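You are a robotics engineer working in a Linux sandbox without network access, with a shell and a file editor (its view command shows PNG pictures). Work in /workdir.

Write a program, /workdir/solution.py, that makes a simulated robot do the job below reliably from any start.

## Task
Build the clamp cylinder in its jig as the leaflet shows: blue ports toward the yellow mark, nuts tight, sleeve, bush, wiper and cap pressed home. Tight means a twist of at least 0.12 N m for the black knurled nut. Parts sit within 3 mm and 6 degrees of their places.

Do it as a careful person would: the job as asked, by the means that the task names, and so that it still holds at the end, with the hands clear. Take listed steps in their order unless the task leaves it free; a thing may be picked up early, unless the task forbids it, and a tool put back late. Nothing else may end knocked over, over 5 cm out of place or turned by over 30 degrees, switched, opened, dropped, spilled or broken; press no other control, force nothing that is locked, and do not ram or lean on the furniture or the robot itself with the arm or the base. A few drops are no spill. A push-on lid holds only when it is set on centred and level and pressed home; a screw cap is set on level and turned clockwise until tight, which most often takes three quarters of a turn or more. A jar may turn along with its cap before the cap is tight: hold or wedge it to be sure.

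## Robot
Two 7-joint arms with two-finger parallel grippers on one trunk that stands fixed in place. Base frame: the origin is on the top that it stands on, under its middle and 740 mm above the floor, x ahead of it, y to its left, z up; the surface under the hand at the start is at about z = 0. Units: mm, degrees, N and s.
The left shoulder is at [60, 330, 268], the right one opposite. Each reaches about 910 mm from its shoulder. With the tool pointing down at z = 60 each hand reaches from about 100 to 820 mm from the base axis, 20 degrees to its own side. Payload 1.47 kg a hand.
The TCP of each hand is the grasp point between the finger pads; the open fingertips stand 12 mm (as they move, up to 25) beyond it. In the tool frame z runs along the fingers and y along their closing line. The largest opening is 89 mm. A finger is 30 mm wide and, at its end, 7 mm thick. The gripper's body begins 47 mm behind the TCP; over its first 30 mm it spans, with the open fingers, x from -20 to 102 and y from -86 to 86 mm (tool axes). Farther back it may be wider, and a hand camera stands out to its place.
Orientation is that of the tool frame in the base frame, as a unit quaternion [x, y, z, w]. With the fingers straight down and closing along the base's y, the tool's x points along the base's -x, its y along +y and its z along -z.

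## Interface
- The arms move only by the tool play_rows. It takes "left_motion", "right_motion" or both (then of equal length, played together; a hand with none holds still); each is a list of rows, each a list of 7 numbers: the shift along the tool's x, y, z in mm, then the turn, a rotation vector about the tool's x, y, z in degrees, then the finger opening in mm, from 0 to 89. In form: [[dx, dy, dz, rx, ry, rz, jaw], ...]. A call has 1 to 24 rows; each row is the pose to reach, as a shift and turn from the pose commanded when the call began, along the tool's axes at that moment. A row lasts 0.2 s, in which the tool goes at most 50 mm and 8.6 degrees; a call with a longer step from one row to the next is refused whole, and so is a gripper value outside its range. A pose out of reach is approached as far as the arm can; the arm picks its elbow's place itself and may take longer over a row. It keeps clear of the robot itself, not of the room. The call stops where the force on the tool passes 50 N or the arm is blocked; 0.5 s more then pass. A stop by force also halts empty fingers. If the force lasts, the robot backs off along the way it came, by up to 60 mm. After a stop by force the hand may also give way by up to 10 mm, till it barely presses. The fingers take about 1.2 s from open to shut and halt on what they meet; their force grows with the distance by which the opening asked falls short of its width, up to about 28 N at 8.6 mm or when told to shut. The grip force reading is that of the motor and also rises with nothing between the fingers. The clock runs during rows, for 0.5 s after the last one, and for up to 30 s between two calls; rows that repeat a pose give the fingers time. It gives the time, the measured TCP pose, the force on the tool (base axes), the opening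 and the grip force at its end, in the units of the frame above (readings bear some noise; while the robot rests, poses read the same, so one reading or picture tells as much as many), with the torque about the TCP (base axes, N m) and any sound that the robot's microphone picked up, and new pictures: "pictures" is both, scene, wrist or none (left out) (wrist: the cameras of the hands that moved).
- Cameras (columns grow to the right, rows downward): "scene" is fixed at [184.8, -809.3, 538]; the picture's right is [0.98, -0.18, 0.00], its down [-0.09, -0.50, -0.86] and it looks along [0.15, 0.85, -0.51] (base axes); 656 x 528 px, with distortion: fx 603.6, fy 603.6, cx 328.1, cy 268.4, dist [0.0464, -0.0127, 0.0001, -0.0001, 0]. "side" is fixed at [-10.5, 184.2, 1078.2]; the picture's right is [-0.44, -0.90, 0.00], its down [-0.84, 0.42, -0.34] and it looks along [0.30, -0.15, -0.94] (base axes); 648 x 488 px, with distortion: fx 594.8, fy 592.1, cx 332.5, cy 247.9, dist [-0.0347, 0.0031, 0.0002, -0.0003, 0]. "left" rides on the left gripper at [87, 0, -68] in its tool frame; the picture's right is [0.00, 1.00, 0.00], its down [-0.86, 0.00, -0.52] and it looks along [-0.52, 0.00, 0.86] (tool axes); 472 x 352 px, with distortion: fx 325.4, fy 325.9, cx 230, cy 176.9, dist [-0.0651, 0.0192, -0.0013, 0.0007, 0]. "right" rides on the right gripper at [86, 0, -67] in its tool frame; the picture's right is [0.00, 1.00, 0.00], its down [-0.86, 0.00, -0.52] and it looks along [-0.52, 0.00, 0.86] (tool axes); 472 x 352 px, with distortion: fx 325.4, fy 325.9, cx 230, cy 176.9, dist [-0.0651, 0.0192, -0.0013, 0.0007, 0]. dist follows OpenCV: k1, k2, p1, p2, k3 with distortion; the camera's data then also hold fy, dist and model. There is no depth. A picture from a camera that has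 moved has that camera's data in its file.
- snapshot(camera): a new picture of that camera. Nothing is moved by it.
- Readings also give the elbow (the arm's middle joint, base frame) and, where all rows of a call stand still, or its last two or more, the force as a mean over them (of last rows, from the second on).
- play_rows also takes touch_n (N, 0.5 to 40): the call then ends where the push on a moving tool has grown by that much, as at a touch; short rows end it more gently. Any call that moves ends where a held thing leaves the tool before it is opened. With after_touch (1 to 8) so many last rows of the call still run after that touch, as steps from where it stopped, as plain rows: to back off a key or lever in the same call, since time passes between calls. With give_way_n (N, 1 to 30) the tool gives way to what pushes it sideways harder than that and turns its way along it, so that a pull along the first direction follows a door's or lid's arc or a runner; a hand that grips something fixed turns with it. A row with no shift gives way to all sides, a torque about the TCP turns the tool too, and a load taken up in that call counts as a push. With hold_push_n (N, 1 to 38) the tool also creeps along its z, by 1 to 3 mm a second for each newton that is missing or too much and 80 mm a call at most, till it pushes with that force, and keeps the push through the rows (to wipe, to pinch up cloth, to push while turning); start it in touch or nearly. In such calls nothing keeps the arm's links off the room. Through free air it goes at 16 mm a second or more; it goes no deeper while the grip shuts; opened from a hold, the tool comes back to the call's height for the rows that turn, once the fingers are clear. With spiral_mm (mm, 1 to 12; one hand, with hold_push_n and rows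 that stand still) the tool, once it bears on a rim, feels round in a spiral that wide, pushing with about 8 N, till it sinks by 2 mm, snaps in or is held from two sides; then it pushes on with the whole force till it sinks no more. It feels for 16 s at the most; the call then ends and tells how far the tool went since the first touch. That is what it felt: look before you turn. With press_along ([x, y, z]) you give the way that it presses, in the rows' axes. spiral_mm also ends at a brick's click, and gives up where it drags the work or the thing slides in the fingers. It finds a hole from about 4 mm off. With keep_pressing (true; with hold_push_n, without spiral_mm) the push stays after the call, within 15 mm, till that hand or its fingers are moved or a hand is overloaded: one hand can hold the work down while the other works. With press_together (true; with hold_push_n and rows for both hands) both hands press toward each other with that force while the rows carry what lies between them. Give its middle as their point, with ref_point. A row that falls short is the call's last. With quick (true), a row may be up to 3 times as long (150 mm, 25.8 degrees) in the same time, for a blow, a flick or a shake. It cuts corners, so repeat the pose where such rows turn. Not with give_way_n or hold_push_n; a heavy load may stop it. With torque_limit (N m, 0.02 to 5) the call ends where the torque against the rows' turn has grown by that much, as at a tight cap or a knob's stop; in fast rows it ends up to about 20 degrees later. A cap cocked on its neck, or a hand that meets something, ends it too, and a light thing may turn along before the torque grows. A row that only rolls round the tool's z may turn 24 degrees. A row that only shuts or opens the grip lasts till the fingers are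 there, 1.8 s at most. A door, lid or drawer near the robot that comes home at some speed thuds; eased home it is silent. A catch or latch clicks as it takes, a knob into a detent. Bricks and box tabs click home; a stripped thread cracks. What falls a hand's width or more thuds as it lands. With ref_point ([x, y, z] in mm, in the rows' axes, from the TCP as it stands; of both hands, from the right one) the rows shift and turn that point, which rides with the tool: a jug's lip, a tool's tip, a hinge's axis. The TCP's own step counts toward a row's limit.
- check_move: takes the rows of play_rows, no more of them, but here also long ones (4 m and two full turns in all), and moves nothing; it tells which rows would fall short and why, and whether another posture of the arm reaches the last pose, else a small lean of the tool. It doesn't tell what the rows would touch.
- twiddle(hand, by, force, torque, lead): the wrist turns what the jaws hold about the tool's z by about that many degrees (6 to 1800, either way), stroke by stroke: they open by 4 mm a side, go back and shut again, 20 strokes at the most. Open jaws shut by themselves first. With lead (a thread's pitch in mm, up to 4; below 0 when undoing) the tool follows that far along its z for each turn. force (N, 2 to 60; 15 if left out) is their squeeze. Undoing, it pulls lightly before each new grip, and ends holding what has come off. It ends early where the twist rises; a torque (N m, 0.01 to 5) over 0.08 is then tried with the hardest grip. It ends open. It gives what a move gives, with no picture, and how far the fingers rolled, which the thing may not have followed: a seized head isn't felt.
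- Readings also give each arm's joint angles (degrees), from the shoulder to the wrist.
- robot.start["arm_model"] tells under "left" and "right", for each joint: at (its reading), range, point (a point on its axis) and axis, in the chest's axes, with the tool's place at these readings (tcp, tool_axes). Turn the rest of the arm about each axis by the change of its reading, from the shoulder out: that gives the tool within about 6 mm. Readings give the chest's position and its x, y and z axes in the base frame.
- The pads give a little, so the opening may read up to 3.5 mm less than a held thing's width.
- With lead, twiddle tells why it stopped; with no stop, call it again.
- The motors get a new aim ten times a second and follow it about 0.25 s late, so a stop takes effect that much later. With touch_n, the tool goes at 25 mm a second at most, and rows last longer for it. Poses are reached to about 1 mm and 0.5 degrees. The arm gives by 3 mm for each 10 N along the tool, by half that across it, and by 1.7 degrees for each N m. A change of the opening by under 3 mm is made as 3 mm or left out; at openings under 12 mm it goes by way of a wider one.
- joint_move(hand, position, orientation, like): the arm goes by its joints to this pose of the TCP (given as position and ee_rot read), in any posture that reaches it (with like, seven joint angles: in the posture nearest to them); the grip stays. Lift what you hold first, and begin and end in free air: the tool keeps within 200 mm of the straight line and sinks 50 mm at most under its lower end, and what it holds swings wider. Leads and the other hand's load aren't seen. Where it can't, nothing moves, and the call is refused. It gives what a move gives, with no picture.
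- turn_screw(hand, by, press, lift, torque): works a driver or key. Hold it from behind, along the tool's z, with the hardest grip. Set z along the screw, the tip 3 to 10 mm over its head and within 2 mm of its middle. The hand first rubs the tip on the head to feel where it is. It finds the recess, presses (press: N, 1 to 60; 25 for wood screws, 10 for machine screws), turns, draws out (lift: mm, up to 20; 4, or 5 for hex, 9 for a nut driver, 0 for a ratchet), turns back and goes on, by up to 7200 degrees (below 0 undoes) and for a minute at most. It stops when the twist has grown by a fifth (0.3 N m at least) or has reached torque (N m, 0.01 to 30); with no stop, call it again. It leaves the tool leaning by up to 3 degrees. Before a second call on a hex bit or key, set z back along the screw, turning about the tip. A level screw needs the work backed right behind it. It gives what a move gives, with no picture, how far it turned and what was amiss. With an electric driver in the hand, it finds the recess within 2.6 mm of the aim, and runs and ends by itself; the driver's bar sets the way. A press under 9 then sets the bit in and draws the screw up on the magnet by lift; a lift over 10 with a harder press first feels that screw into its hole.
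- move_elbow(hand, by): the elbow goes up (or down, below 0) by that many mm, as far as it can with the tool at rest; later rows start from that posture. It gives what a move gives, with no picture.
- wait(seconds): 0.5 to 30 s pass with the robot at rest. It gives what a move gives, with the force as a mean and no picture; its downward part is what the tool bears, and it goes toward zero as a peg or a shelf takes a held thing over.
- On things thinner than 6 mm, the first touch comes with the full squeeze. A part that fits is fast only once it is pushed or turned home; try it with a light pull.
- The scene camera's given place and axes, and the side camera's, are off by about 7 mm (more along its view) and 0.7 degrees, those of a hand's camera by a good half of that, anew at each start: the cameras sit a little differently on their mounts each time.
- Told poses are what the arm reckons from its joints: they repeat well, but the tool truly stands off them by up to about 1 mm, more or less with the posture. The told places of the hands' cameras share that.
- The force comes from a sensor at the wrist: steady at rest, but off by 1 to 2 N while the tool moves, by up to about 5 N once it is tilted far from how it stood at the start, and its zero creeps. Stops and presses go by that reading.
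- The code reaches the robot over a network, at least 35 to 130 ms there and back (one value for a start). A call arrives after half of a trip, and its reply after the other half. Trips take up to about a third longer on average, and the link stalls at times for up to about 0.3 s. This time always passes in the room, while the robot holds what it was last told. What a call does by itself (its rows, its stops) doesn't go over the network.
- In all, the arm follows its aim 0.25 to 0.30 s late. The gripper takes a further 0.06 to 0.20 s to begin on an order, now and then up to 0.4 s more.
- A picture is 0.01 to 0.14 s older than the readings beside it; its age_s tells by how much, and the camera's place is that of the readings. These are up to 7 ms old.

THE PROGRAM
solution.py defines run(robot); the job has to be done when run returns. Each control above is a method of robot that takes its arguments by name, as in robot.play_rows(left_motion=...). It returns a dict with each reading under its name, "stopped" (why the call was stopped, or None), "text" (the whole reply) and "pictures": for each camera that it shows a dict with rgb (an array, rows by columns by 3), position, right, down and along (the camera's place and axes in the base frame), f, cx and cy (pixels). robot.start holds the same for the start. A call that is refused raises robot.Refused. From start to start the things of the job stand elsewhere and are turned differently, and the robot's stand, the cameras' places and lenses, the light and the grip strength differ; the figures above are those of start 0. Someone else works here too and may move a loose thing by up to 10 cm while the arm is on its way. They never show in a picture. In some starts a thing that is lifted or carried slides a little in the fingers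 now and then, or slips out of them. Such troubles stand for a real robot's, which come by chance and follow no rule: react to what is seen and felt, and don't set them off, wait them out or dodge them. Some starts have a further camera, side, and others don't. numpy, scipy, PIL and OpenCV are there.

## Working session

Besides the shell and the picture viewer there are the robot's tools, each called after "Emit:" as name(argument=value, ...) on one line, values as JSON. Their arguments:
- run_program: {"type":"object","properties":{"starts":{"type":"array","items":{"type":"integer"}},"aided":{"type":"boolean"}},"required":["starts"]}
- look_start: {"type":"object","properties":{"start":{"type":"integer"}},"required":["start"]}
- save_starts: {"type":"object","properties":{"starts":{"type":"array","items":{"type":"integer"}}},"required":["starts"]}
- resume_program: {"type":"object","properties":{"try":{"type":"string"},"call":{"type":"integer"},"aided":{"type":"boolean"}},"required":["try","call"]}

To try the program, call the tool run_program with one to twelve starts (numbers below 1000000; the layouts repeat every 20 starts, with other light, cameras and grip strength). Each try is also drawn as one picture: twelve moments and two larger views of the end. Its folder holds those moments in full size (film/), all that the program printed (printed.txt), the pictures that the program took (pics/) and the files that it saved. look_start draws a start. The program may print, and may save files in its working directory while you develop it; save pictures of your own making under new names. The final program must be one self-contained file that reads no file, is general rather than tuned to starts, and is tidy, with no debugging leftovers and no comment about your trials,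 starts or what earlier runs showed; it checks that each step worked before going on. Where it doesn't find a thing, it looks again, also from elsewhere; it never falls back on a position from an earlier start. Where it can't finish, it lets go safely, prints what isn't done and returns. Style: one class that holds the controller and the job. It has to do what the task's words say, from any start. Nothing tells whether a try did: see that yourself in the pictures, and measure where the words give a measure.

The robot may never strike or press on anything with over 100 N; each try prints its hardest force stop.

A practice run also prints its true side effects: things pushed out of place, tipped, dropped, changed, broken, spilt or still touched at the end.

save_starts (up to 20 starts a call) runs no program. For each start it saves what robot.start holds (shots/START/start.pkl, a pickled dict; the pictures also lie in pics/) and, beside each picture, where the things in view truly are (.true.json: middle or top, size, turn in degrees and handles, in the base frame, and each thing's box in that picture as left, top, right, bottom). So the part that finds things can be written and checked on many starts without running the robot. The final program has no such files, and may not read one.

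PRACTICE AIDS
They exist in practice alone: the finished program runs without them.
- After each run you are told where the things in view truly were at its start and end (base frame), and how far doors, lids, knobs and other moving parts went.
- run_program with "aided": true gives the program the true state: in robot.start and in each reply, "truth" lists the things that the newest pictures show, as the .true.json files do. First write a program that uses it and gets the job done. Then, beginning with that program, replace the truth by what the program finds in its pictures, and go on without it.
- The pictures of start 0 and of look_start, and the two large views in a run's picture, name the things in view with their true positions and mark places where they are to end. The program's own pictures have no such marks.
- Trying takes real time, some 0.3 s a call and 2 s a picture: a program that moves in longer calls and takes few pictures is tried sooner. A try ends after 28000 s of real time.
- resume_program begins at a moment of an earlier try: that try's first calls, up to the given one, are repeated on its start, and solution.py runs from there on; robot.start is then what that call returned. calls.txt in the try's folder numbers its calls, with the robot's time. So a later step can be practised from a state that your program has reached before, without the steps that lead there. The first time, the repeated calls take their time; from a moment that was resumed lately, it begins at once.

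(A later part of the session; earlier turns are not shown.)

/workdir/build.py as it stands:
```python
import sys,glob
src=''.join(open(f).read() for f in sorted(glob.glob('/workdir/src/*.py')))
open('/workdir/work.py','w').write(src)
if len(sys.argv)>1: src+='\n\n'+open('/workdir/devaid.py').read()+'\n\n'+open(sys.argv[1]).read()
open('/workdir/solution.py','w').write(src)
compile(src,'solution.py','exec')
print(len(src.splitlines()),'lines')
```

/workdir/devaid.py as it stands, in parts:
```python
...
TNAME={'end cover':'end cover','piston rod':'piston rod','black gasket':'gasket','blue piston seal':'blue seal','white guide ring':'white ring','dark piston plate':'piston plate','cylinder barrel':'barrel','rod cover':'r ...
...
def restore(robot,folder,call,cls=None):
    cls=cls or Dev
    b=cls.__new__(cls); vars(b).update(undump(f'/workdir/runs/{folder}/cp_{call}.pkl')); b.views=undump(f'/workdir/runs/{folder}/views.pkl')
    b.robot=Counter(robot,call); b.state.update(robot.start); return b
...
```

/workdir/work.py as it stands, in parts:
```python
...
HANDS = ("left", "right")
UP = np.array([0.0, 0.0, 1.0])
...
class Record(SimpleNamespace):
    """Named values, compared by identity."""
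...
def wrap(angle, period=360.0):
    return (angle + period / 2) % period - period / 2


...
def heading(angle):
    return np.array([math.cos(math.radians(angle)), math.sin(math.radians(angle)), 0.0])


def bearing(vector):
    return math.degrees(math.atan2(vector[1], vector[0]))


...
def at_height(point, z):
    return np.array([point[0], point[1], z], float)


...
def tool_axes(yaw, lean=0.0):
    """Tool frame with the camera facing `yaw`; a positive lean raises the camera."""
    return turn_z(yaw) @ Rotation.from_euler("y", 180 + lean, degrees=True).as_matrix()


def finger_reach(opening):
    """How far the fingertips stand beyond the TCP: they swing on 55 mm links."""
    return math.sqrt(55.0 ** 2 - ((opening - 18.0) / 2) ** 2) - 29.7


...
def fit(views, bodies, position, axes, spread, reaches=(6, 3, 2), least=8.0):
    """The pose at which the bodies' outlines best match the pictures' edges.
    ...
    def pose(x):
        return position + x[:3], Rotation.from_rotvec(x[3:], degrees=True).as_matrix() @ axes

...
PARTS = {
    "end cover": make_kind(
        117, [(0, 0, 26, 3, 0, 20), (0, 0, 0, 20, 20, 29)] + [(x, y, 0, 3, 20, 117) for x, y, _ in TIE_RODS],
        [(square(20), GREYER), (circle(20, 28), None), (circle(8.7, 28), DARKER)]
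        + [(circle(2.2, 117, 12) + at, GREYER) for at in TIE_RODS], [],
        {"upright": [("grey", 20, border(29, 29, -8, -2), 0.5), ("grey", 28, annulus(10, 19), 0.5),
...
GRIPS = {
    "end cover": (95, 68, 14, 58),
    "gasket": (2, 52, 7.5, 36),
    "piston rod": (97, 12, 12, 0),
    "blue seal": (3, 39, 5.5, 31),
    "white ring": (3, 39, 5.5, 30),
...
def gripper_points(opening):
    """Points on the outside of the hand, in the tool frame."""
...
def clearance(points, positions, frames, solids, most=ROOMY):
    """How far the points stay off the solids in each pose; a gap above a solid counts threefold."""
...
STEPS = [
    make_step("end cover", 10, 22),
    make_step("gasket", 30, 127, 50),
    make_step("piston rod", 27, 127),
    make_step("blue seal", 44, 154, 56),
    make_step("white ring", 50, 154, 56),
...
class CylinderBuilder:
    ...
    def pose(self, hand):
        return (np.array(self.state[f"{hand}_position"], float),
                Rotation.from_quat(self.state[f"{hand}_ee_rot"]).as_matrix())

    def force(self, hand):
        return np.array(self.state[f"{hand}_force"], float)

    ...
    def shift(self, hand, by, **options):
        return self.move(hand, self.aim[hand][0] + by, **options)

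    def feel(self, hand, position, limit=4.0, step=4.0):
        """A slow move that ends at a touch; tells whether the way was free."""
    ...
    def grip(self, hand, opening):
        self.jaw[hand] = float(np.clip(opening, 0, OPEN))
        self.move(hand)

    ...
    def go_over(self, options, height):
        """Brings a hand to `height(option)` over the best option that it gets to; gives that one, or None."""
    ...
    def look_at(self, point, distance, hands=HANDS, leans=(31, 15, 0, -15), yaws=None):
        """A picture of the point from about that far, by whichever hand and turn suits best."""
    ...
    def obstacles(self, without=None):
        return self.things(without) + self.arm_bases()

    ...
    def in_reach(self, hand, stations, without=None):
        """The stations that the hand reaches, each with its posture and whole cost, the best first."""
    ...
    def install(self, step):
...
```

View /workdir/tmp/a.png

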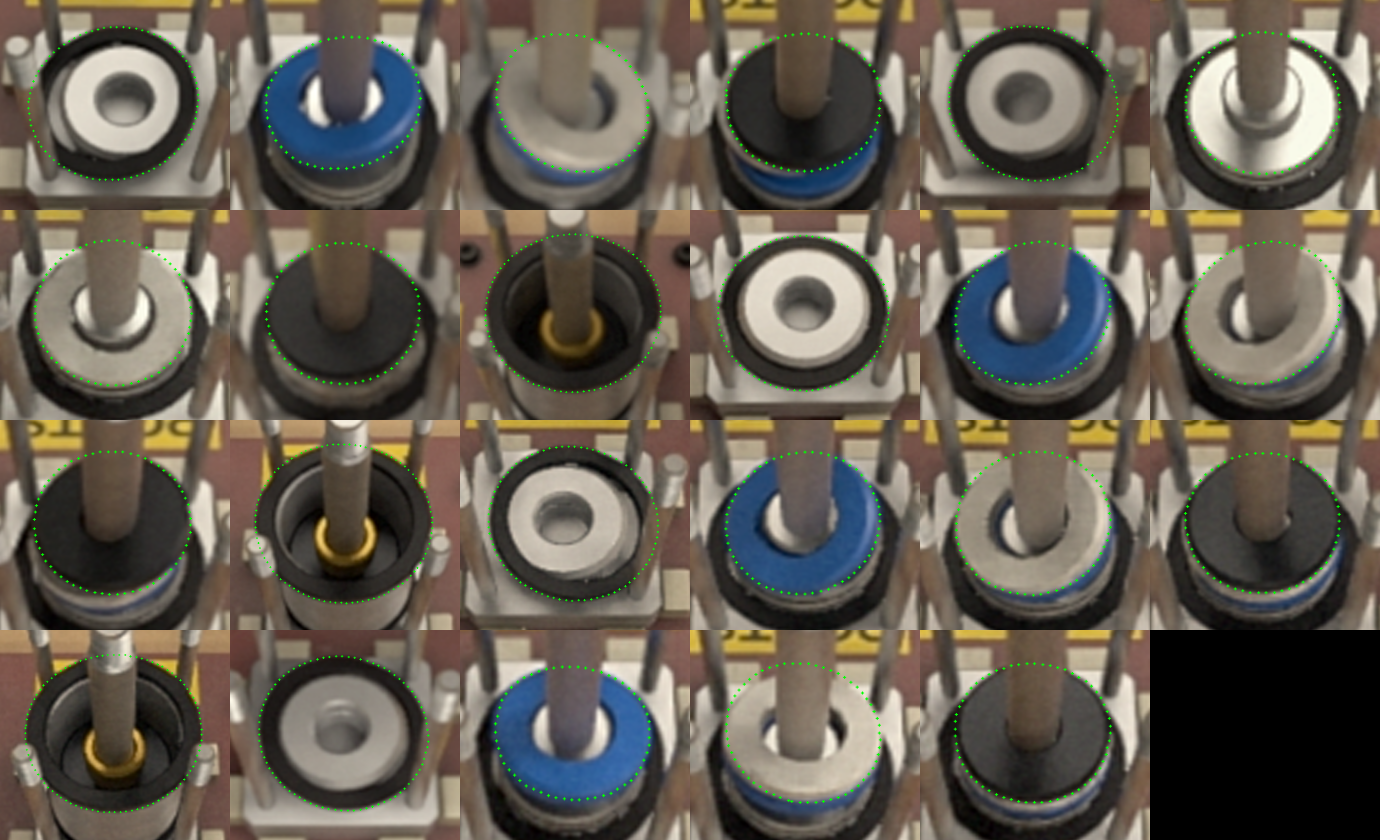

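```bash
cd /workdir
grep "^CP" runs/042_start10/log.txt | head -9 | tr '\n' ';'; grep "^CP" runs/042_start0/log.txt | tr '\n' ';'; cat > tmp/e3.py <<'E'
def ring_fit(views,seat):
    kind=PARTS[seat.name]
    G=[(seat.position,np.eye(3),(1,1,1,1.5,1.5,0))]
    tilt,up={'gasket':(11,4.5),'piston plate':(10,6)}.get(seat.name,(22,6.5))
    for az in range(0,360,45):
        G.append((seat.position+UP*up-heading(az)*(3 if seat.name=='gasket' else 1.5),Rotation.from_rotvec(heading(az-90)*tilt,degrees=True).as_matrix(),(1.5,1.5,1.5,5,5,0)))
    F=[fit(views,kind.upright,*g,(5,3,2)) for g in G]
    return F[0],max(F[1:],key=lambda f:f.match)
def check(b,seat):
    v=b.look_at(seat.position,230,leans=(-35,-25,-15),yaws=b.jig.yaw+np.arange(0,360,90))
    f,c=ring_fit([v],seat)
    T=min([t for t in v.truth if TNAME.get(t['name'])==seat.name],key=lambda t:np.linalg.norm(t['centre']-seat.position),default=None)
    print(seat.name,'true',T and (np.array(T['centre'])-seat.position).round(0),T and T['tilt'],f'flat m{f.match:.2f} best m{c.match:.2f} t{c.tilt:.0f} az{bearing(-c.axes[:,2]):.0f}',(c.position-seat.position).round(0))
    return c,T
def poke(b,seat,c):
    kind=PARTS[seat.name]; az=bearing(-c.axes[:,2]); top=seat.position[2]+kind.height/2
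    opts=[]
    for a in b.jig.yaw+np.arange(0,360,90):
        for axes,edge in ((tool_axes(a+180,-30),-15),(tool_axes(a,30),15)):
            r=21.5 if seat.name=='gasket' else 13
            p=at_height(seat.position+r*heading(a),top+(kind.radius-1-r)*0.58)-axes@[edge,0,finger_reach(0)]
            g=clearance(gripper_points(0),(p+UP*3)[None],axes[None],b.obstacles())[0]
            opts.append(Record(position=p,axes=axes,cost=(wrap(a-az)/25)**2+(g<1)*3,gap=g,a=a))
    print([f'{o.gap:.1f}' for o in opts])
    o=b.go_over([o for h in HANDS for o in b.in_reach(h,opts)],lambda o:110)
    h=o.hand; b.grip(h,0); p=o.position+b.jig_by[h]-b.jig.middle
    b.feel(h,p+UP*22,3.0); b.feel(h,p,2.0,2.0); print('a',wrap(o.a-az),'touch',b.pose(h)[0]-p,b.force(h))
    for k in range(4):
        if b.feel(h,b.aim[h][0]+heading(az)*1.5-UP*min(4,max(0.5,b.aim[h][0][2]-p[2])),4.0,2.0): print('free')
        print('  ',b.pose(h)[0]-p,b.force(h))
        if b.pose(h)[0][2]-p[2]<1.5: break
    b.shift(h,UP*20,step=8); b.aim[h]=b.pose(h)
def run(robot):
    b=restore(robot,'042_start10',CALL); GRIPS['gasket']=(2,52,7.5,26)
    def fix():
        seat=b.built[-1]
        for k in range(3):
            c,T=check(b,seat)
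            if T['tilt']<3: break
            poke(b,seat,c)
    fix()
    for k in (2,3,4):
        b.install(STEPS[k])
        if k>2: fix()
E
C=$(grep "^CP piston rod" runs/042_start10/log.txt | awk '{print $5}'); sed -i "s/CALL/$C/" tmp/e3.py; python3 build.py tmp/e3.py; echo $C
```

```text
CP clear call 36 t 37.6;CP end cover call 56 t 80.5;CP gasket call 81 t 113.2;CP piston rod call 105 t 144.7;CP blue seal call 140 t 188.9;CP white ring call 164 t 222.1;CP piston plate call 187 t 250.9;CP sleeve call 210 t 280.6;CP barrel call 245 t 331.7;CP clear call 36 t 37.6;CP end cover call 36 t 37.6;CP gasket call 59 t 81.6;CP piston rod call 223 t 266.2;CP blue seal call 324 t 392.4;CP white ring call 381 t 453.1;CP piston plate call 469 t 573.6;CP sleeve call 493 t 606.5;2060 lines
105
```

```bash
cd /workdir; ls; wc -l src/*.py; cat tmp/e3.py
```

```text
__pycache__
build.py
data
devaid.py
devlib.py
pics
runs
shots
solution.py
src
start0
tmp
work.py
   34 src/10_head.py
  106 src/20_geometry.py
  207 src/30_camera.py
   32 src/35_fit.py
   96 src/40_jig.py
  377 src/45_parts.py
  232 src/50_planning.py
  288 src/60_class.py
  524 src/70_job.py
 1896 total
def ring_fit(views,seat):
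    kind=PARTS[seat.name]
    G=[(seat.position,np.eye(3),(1,1,1,1.5,1.5,0))]
    tilt,up={'gasket':(11,4.5),'piston plate':(10,6)}.get(seat.name,(22,6.5))
    for az in range(0,360,45):
        G.append((seat.position+UP*up-heading(az)*(3 if seat.name=='gasket' else 1.5),Rotation.from_rotvec(heading(az-90)*tilt,degrees=True).as_matrix(),(1.5,1.5,1.5,5,5,0)))
    F=[fit(views,kind.upright,*g,(5,3,2)) for g in G]
    return F[0],max(F[1:],key=lambda f:f.match)
def check(b,seat):
    v=b.look_at(seat.position,230,leans=(-35,-25,-15),yaws=b.jig.yaw+np.arange(0,360,90))
    f,c=ring_fit([v],seat)
    T=min([t for t in v.truth if TNAME.get(t['name'])==seat.name],key=lambda t:np.linalg.norm(t['centre']-seat.position),default=None)
    print(seat.name,'true',T and (np.array(T['centre'])-seat.position).round(0),T and T['tilt'],f'flat m{f.match:.2f} best m{c.match:.2f} t{c.tilt:.0f} az{bearing(-c.axes[:,2]):.0f}',(c.position-seat.position).round(0))
    return c,T
def poke(b,seat,c):
    kind=PARTS[seat.name]; az=bearing(-c.axes[:,2]); top=seat.position[2]+kind.height/2
    opts=[]
    for a in b.jig.yaw+np.arange(0,360,90):
        for axes,edge in ((tool_axes(a+180,-30),-15),(tool_axes(a,30),15)):
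            r=21.5 if seat.name=='gasket' else 13
            p=at_height(seat.position+r*heading(a),top+(kind.radius-1-r)*0.58)-axes@[edge,0,finger_reach(0)]
            g=clearance(gripper_points(0),(p+UP*3)[None],axes[None],b.obstacles())[0]
            opts.append(Record(position=p,axes=axes,cost=(wrap(a-az)/25)**2+(g<1)*3,gap=g,a=a))
    print([f'{o.gap:.1f}' for o in opts])
    o=b.go_over([o for h in HANDS for o in b.in_reach(h,opts)],lambda o:110)
    h=o.hand; b.grip(h,0); p=o.position+b.jig_by[h]-b.jig.middle
    b.feel(h,p+UP*22,3.0); b.feel(h,p,2.0,2.0); print('a',wrap(o.a-az),'touch',b.pose(h)[0]-p,b.force(h))
    for k in range(4):
        if b.feel(h,b.aim[h][0]+heading(az)*1.5-UP*min(4,max(0.5,b.aim[h][0][2]-p[2])),4.0,2.0): print('free')
        print('  ',b.pose(h)[0]-p,b.force(h))
        if b.pose(h)[0][2]-p[2]<1.5: break
    b.shift(h,UP*20,step=8); b.aim[h]=b.pose(h)
def run(robot):
    b=restore(robot,'042_start10',105); GRIPS['gasket']=(2,52,7.5,26)
    def fix():
        seat=b.built[-1]
        for k in range(3):
            c,T=check(b,seat)
            if T['tilt']<3: break
            poke(b,seat,c)
    fix()
    for k in (2,3,4):
        b.install(STEPS[k])
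        if k>2: fix()
```

```bash
cd /workdir; cat src/10_head.py src/20_geometry.py src/30_camera.py src/35_fit.py
```

```text
"""Builds the clamp cylinder in its jig, in the order of the leaflet.

Lengths are in mm, angles in degrees, forces in N, all in the robot's base frame.
"""
import itertools
import math
from types import SimpleNamespace

import cv2
import numpy as np
from scipy import ndimage
from scipy.optimize import least_squares
from scipy.spatial.transform import Rotation

HANDS = ("left", "right")
UP = np.array([0.0, 0.0, 1.0])
OPEN = 89.0
WOOD = np.array([165.0, 125.0, 80.0])  # pictures are balanced so that the bench has this colour
CAMERA_PLACE = np.array([87.0, 0.0, -68.0])  # in the tool frame
CAMERA_AIM = np.array([-0.46, 0.0, 0.888])  # a line of sight that passes clear of the fingers

# Contrasts: weights on red, green and blue that rise from outside a shape to inside it.
DARKER, LIGHTER, GREYER = (-0.33, -0.33, -0.33), (0.33, 0.33, 0.33), (-0.485, 0.0, 1.0)

JIG_TOP = 10.0
TRAY_TOP = 18.0


class Record(SimpleNamespace):
    """Named values, compared by identity."""

    __eq__, __ne__, __hash__ = object.__eq__, object.__ne__, object.__hash__


# ---------------------------------------------------------------- geometry

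def wrap(angle, period=360.0):
    return (angle + period / 2) % period - period / 2


def unit(vector):
    return np.asarray(vector, float) / np.linalg.norm(vector, axis=-1, keepdims=True)


def heading(angle):
    return np.array([math.cos(math.radians(angle)), math.sin(math.radians(angle)), 0.0])


def bearing(vector):
    return math.degrees(math.atan2(vector[1], vector[0]))


def turn_z(angle):
    return Rotation.from_euler("z", angle, degrees=True).as_matrix()


def at_height(point, z):
    return np.array([point[0], point[1], z], float)


def apart(a, b):
    """Distance between two points, seen from above."""
    return math.hypot(a[0] - b[0], a[1] - b[1])


def tool_axes(yaw, lean=0.0):
    """Tool frame with the camera facing `yaw`; a positive lean raises the camera."""
    return turn_z(yaw) @ Rotation.from_euler("y", 180 + lean, degrees=True).as_matrix()


def finger_reach(opening):
    """How far the fingertips stand beyond the TCP: they swing on 55 mm links."""
    return math.sqrt(55.0 ** 2 - ((opening - 18.0) / 2) ** 2) - 29.7


def box(xs, ys, zs):
    return np.array([[x, y, z] for x in xs for y in ys for z in zs], float)


def circle(radius, z=0.0, count=48):
    angles = np.arange(count) * 2 * np.pi / count
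    return np.c_[radius * np.cos(angles), radius * np.sin(angles), np.full(count, z)]


def cylinder(radius, low, high, count=48):
    return np.vstack([circle(radius, low, count), circle(radius, high, count)])


# ---------------------------------------------------------------- arm kinematics

def forward_kinematics(arm, angles):
    """Joint places, joint axes, TCP and tool axes for each row of joint angles."""
    turn, shift = np.tile(np.eye(3), (len(angles), 1, 1)), np.tile(arm.chest, (len(angles), 1))
    places, axes = [], []
    for k, (point, axis) in enumerate(zip(arm.point, arm.axis)):
        places.append(turn @ point + shift)
        axes.append(turn @ axis)
        step = Rotation.from_rotvec(np.outer(angles[:, k] - arm.at[k], axis), degrees=True)
        turn = turn @ step.as_matrix()
        shift = places[-1] - turn @ point
    return np.stack(places, 1), np.stack(axes, 1), turn @ arm.tcp + shift, turn @ arm.tool


def posture_cost(arm, angles):
    """Cost and its gradient: the elbow likes to be up, and every joint off its stops."""
    weights = np.array([0, 0, 1, 0, 0.3, 0, 0.1]) / 90.0 ** 2
    low = np.maximum(arm.range[:, 0] + 25 - angles, 0) / 15
    high = np.maximum(angles - arm.range[:, 1] + 25, 0) / 15
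    cost = (weights * angles ** 2 + low ** 2 + high ** 2).sum(1)
    return cost, 2 * weights * angles + 2 * (high - low) / 15


def inverse_kinematics(arm, positions, frames, seeds=None):
    """Joint angles for each pose, their cost (inf where out of reach) and the joints' places."""
    if seeds is None:
        sense = arm.axis[0, 2]
        out = positions - 200 * frames[:, :, 2] - arm.point[0]
        azimuth = np.degrees(np.arctan2(out[:, 1], out[:, 0]))
        yaw = np.degrees(np.arctan2(-frames[:, 0, 1], frames[:, 1, 1]))
        seeds = np.tile([0.0, 5, 0, 110, 0, 70, 0], (len(positions), 1))
        seeds[:, 0] = sense * azimuth
        seeds[:, 6] = np.clip(wrap(sense * (azimuth - yaw) - 180), -160, 160)
    angles = np.array(seeds, float)
    for step in range(41):
        places, axes, tcp, tool = forward_kinematics(arm, angles)
        twist = Rotation.from_matrix(frames @ tool.transpose(0, 2, 1)).as_rotvec()
        error = np.c_[(positions - tcp) / 250, twist]
        if step == 40:
            break
        jacobian = np.concatenate([np.cross(axes, tcp[:, None] - places) / 250, axes], 2)
        normal = jacobian.transpose(0, 2, 1) @ jacobian + 2e-3 * np.eye(6)
        drift = np.clip(-posture_cost(arm, angles)[1] * (8.0 if step < 32 else 0.0), -0.15, 0.15)
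        wanted = error - np.einsum("nji,nj->ni", jacobian, drift)
        change = np.degrees(drift + (jacobian @ np.linalg.solve(normal, wanted[..., None]))[..., 0])
        change *= np.minimum(1, 20 / (np.abs(change).max(1, keepdims=True) + 1e-9))
        angles = np.clip(angles + change, arm.range[:, 0] + 3, arm.range[:, 1] - 3)
    cost = np.where(np.linalg.norm(error, axis=1) < 0.004, posture_cost(arm, angles)[0], np.inf)
    return angles, cost, places


# ---------------------------------------------------------------- cameras

def make_view(picture, camera):
    left, _, right = np.linalg.svd([picture["right"], picture["down"], picture["along"]])
    origin, axes = np.array(picture["position"], float), left @ right
    return Record(camera=camera, image=picture["rgb"].astype(np.float32), origin=origin, axes=axes,
                  told_origin=origin, told_axes=axes,
                  focal=np.array([picture["f"], picture.get("fy", picture["f"])]),
                  centre=np.array([picture["cx"], picture["cy"]]),
                  distortion=np.array(picture.get("dist", np.zeros(5)), float))


def remount(view, mount):
    """Corrects a view by its camera's mounting error: a shift, and a turn in mm at 200 mm."""
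    view.origin = view.told_origin + mount[:3] @ view.told_axes
    view.axes = Rotation.from_rotvec(mount[3:6] / 200).as_matrix() @ view.told_axes


def project(view, points):
    local = (np.asarray(points, float) - view.origin) @ view.axes.T
    depth = np.maximum(local[..., 2], 1e-3)
    x, y = np.clip(local[..., 0] / depth, -1.5, 1.5), np.clip(local[..., 1] / depth, -1.5, 1.5)
    k1, k2, p1, p2, k3 = view.distortion
    r = x * x + y * y
    gain = 1 + r * (k1 + r * (k2 + r * k3))
    bent = [x * gain + 2 * p1 * x * y + p2 * (r + 2 * x * x),
            y * gain + p1 * (r + 2 * y * y) + 2 * p2 * x * y]
    return np.stack(bent, -1) * view.focal + view.centre


def back_project(view, pixels, z):
    """The points at height z that the pixels show."""
    plain = (np.asarray(pixels, float).reshape(-1, 1, 2) - view.centre) / view.focal
    plain = cv2.undistortPoints(plain, np.eye(3), view.distortion).reshape(-1, 2)
    rays = np.c_[plain, np.ones(len(plain))] @ view.axes
    return view.origin + rays * ((z - view.origin[2]) / np.minimum(rays[:, 2], -1e-3))[:, None]


def in_picture(view, pixels, margin=3):
    size = np.array(view.image.shape[1::-1])
    return np.all((pixels > margin) & (pixels < size - 1 - margin), axis=-1)


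def sample(image, pixels):
    flat = pixels.reshape(-1, 2).astype(np.float32)
    flat = np.pad(flat, ((0, -len(flat) % 256 or 256), (0, 0))).reshape(-1, 256, 2)
    values = cv2.remap(image, flat, None, cv2.INTER_LINEAR, borderMode=cv2.BORDER_REPLICATE)
    values = values.reshape(-1, *image.shape[2:])[:pixels.size // 2]
    return values.reshape(pixels.shape[:-1] + image.shape[2:])


def tones(colours):
    """Redness, blueness and lightness as log ratios; the bench has about 0.27, -0.43 and 0."""
    r, g, b = np.moveaxis(np.log(np.maximum(colours, 0) + 4), -1, 0)
    return r - g, b - g, np.log(np.maximum(colours, 0).max(-1) + 4) - math.log(WOOD[0] + 4)


def bench_colour(view):
    """The bench's colour as this camera sees it, or None where it hardly shows."""
    grid = box(np.arange(50, 750, 10), np.arange(-700, 700, 10), [0])
    pixels = project(view, grid)
    colours = sample(view.image, pixels[in_picture(view, pixels)])
    red, blue, _ = tones(colours)
    wooden = (red > 0.1) & (red < 0.6) & (blue > -0.8) & (blue < -0.2) & (red - blue > 0.5)
    return np.median(colours[wooden], axis=0) if wooden.sum() > 100 else None


def ramp(value, start, end):
    return np.clip((value - start) / (end - start), 0, 1)


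def likeness(colours, name):
    """How well colours fit a colour's name, from 0 to 1."""
    red, blue, light = tones(colours)
    neutral = ramp(blue - red, -0.48, -0.28) * ramp(blue - red, 0.3, 0.12) * ramp(red, -0.2, -0.1)
    return {
        "wood": lambda: ramp(blue - red, -0.35, -0.48) * ramp(red, 0.45, 0.36) * ramp(blue, -0.62, -0.5),
        "grey": lambda: neutral * ramp(light, -1.05, -0.8),
        "white": lambda: neutral * ramp(light, -0.25, 0),
        "dark": lambda: ramp(light, -0.7, -1.05) * ramp(np.abs(red) + np.abs(blue), 0.55, 0.35),
        "shadow": lambda: ramp(light, -0.45, -0.9),
        "blue": lambda: ramp(blue, 0.05, 0.25) * ramp(red, 0.1, -0.1),
        "green": lambda: ramp(red, -0.1, -0.3) * ramp(blue, 0, -0.2),
        "brass": lambda: ramp(blue, -0.5, -0.7) * ramp(red, 0.48, 0.36),
        "bronze": lambda: ramp(red, 0.33, 0.48) * ramp(blue, -0.22, -0.36),
        "red": lambda: ramp(red, 0.6, 0.85) * ramp(blue, -0.4, -0.28),
        "yellow": lambda: ramp(blue, -0.7, -0.9) * ramp(np.abs(red - 0.22), 0.33, 0.23) * (light > -0.9),
        "maroon": lambda: ramp(np.abs(red - 0.62), 0.42, 0.32) * (blue > -0.25) * (np.abs(light + 0.75) < 0.65),
        "cream": lambda: ramp(red, 0.3, 0.2) * ramp(light, -0.6, -0.4),
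    }[name]().astype(np.float32)


def blobs(mask, least):
    """The pixels of each connected patch of a mask."""
    count, labels, stats, _ = cv2.connectedComponentsWithStats(mask.astype(np.uint8))
    found = []
    for k in range(1, count):
        left, top, width, height, area = stats[k]
        if area >= least:
            rows, columns = np.nonzero(labels[top:top + height, left:left + width] == k)
            found.append(np.c_[columns + left, rows + top].astype(float))
    return found


# ---------------------------------------------------------------- fitting shapes to edges

def outline(view, corners, gap=3.0):
    """Points along the silhouette of a convex body, with their outward normals in the picture.

    Each point is given as (corner, next corner, share of the way between them).
    """
    pixels = project(view, corners)
    first = cv2.convexHull(pixels.astype(np.float32), returnPoints=False).ravel()
    second = np.roll(first, -1)
    sides = pixels[second] - pixels[first]
    lengths = np.linalg.norm(sides, axis=1) + 1e-9
    ends = np.r_[0, np.cumsum(lengths)]
    along = np.arange(gap / 2, ends[-1], gap)
    side = np.searchsorted(ends, along) - 1
    normals = np.c_[sides[:, 1], -sides[:, 0]] / lengths[:, None]
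    normals *= np.sign(np.sum(normals * (pixels[first] - pixels.mean(0))))
    return first[side], second[side], (along - ends[side]) / lengths[side], normals[side]


def find_edges(view, pixels, normals, contrast, reach):
    """Offset and strength of the best edge along each normal.

    `contrast` weighs the colour inside against that outside; None takes any change.
    """
    steps = np.arange(-reach - 1.5, reach + 1.6, 0.5)
    profile = sample(view.image, pixels[:, None] + steps[:, None] * normals[:, None])
    change = (profile[:, :-4] + profile[:, 1:-3] - profile[:, 3:-1] - profile[:, 4:]) / 2
    change = np.linalg.norm(change, axis=2) / 1.7 if contrast is None else change @ np.array(contrast)
    steps = steps[2:-2]
    best = np.argmax((change * (1 - 0.4 * (steps / reach) ** 2))[:, 1:-1], axis=1) + 1
    before, peak, after = (change[np.arange(len(best)), best + k] for k in (-1, 0, 1))
    fine = np.clip(0.5 * (before - after) / np.minimum(before - 2 * peak + after, -1e-6), -1, 1)
    is_peak = (peak >= before - 1) & (peak >= after - 1)
    return steps[best] + 0.5 * fine, np.where(is_peak, peak, 0)


def match_edges(view, bodies, reach, least=8.0, gap=2.5, ignore_fingers=True):
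    """Pairs the outlines of (corners, contrast) bodies with the picture's edges near them."""
    columns, base, seen = [], 0, 0
    for corners, contrast in bodies:
        first, second, share, normals = outline(view, corners, gap)
        pixels = project(view, corners[first] + share[:, None] * (corners[second] - corners[first]))
        visible = in_picture(view, pixels)
        if ignore_fingers:
            visible &= sample(view.blocked, pixels) == 0
        offsets, strengths = find_edges(view, pixels, normals, contrast, reach)
        keep = visible & (strengths > least)
        columns.append([a[keep] for a in (first + base, second + base, share, normals,
                                          pixels + offsets[:, None] * normals, strengths)])
        base, seen = base + len(corners), seen + visible.sum()
    first, second, share, normals, targets, strengths = map(np.concatenate, zip(*columns))
    return Record(first=first, second=second, share=share[:, None], normals=normals, targets=targets,
                  strengths=strengths, seen=seen)


def edge_errors(view, bodies, match):
    corners = np.vstack([corners for corners, _ in bodies])
    points = corners[match.first] + match.share * (corners[match.second] - corners[match.first])
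    return np.sum((project(view, points) - match.targets) * match.normals, axis=1)


def placed(bodies, position, axes):
    return [(corners @ axes.T + position, contrast) for corners, contrast in bodies]


def soften(errors, scale):
    """Errors whose squares add up to a loss that gives little weight to outliers."""
    return np.sign(errors) * scale * np.sqrt(np.log1p((errors / scale) ** 2))


# ---------------------------------------------------------------- the fingers in a hand's pictures

def finger_bodies(opening):
    """The fingers' silhouettes in the tool frame."""
    pad, tip = opening / 2, finger_reach(opening)
    corners = np.array([[-13.4, pad, tip - 22], [-13.4, pad, tip - 2.9], [13.4, pad, tip - 2.9],
                        [15, pad + 1.8, tip - 2], [15, pad + 8.2, tip - 2], [15, pad + 8.2, tip - 11]])
    return [(corners * [1, side, 1], DARKER) for side in (-1, 1)]


def finger_mask(view):
    """Where the fingers hide the scene."""
    mask = np.zeros(view.image.shape[:2], np.uint8)
    if view.camera in HANDS:
        pad, tip = view.opening / 2, finger_reach(view.opening)
        finger = np.vstack([box((-15.5, 16), (pad - 1, pad + 8.5), [tip + 0.5]),
                            box((-15.5, 16), (pad - 1, pad + 15), [tip - 30]),
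                            box((-15.5, 16), (pad - 3, pad + 30), [tip - 60])])
        for side in (-1, 1):
            pixels = project(view, finger * [1, side, 1] @ view.tool[1].T + view.tool[0])
            cv2.fillConvexPoly(mask, cv2.convexHull(pixels.round().astype(np.int32)), 255)
    return mask


def in_tool_frame(view):
    """The same view with the tool as its frame."""
    position, axes = view.tool
    return Record(**{**vars(view), "origin": axes.T @ (view.origin - position), "axes": view.axes @ axes,
                     "told_origin": CAMERA_PLACE, "told_axes": view.told_axes @ axes,
                     "tool": (np.zeros(3), np.eye(3))})


def fit(views, bodies, position, axes, spread, reaches=(6, 3, 2), least=8.0):
    """The pose at which the bodies' outlines best match the pictures' edges.

    `spread` tells how far the guess may be off: along x, y and z, and in turns about them.
    """
    spread = np.maximum(np.array(spread, float), 1e-3)

    def pose(x):
        return position + x[:3], Rotation.from_rotvec(x[3:], degrees=True).as_matrix() @ axes

    def errors(x, matches, scale):
        shape = placed(bodies, *pose(x * spread))
        return np.concatenate([soften(edge_errors(view, shape, match), scale)
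                               for view, match in zip(views, matches)] + [x])

    x = np.zeros(6)
    for reach in reaches:
        matches = [match_edges(view, placed(bodies, *pose(x * spread)), reach, least) for view in views]
        x = least_squares(errors, x, args=(matches, max(0.5, reach / 5)), max_nfev=6).x
    shape = placed(bodies, *pose(x * spread))
    close = sum(np.sum(np.abs(edge_errors(view, shape, match)) < 0.9) for view, match in zip(views, matches))
    seen = sum(match.seen for match in matches)
    position, axes = pose(x * spread)
    return Record(position=position, axes=axes, match=close / (seen + 5), seen=seen,
                  tilt=math.degrees(math.acos(np.clip(axes[2, 2], -1, 1))))


def turned(*profile, count=40):
    """A convex body of revolution from (radius, height) pairs."""
    return np.vstack([circle(radius, z, count) for radius, z in profile])
```

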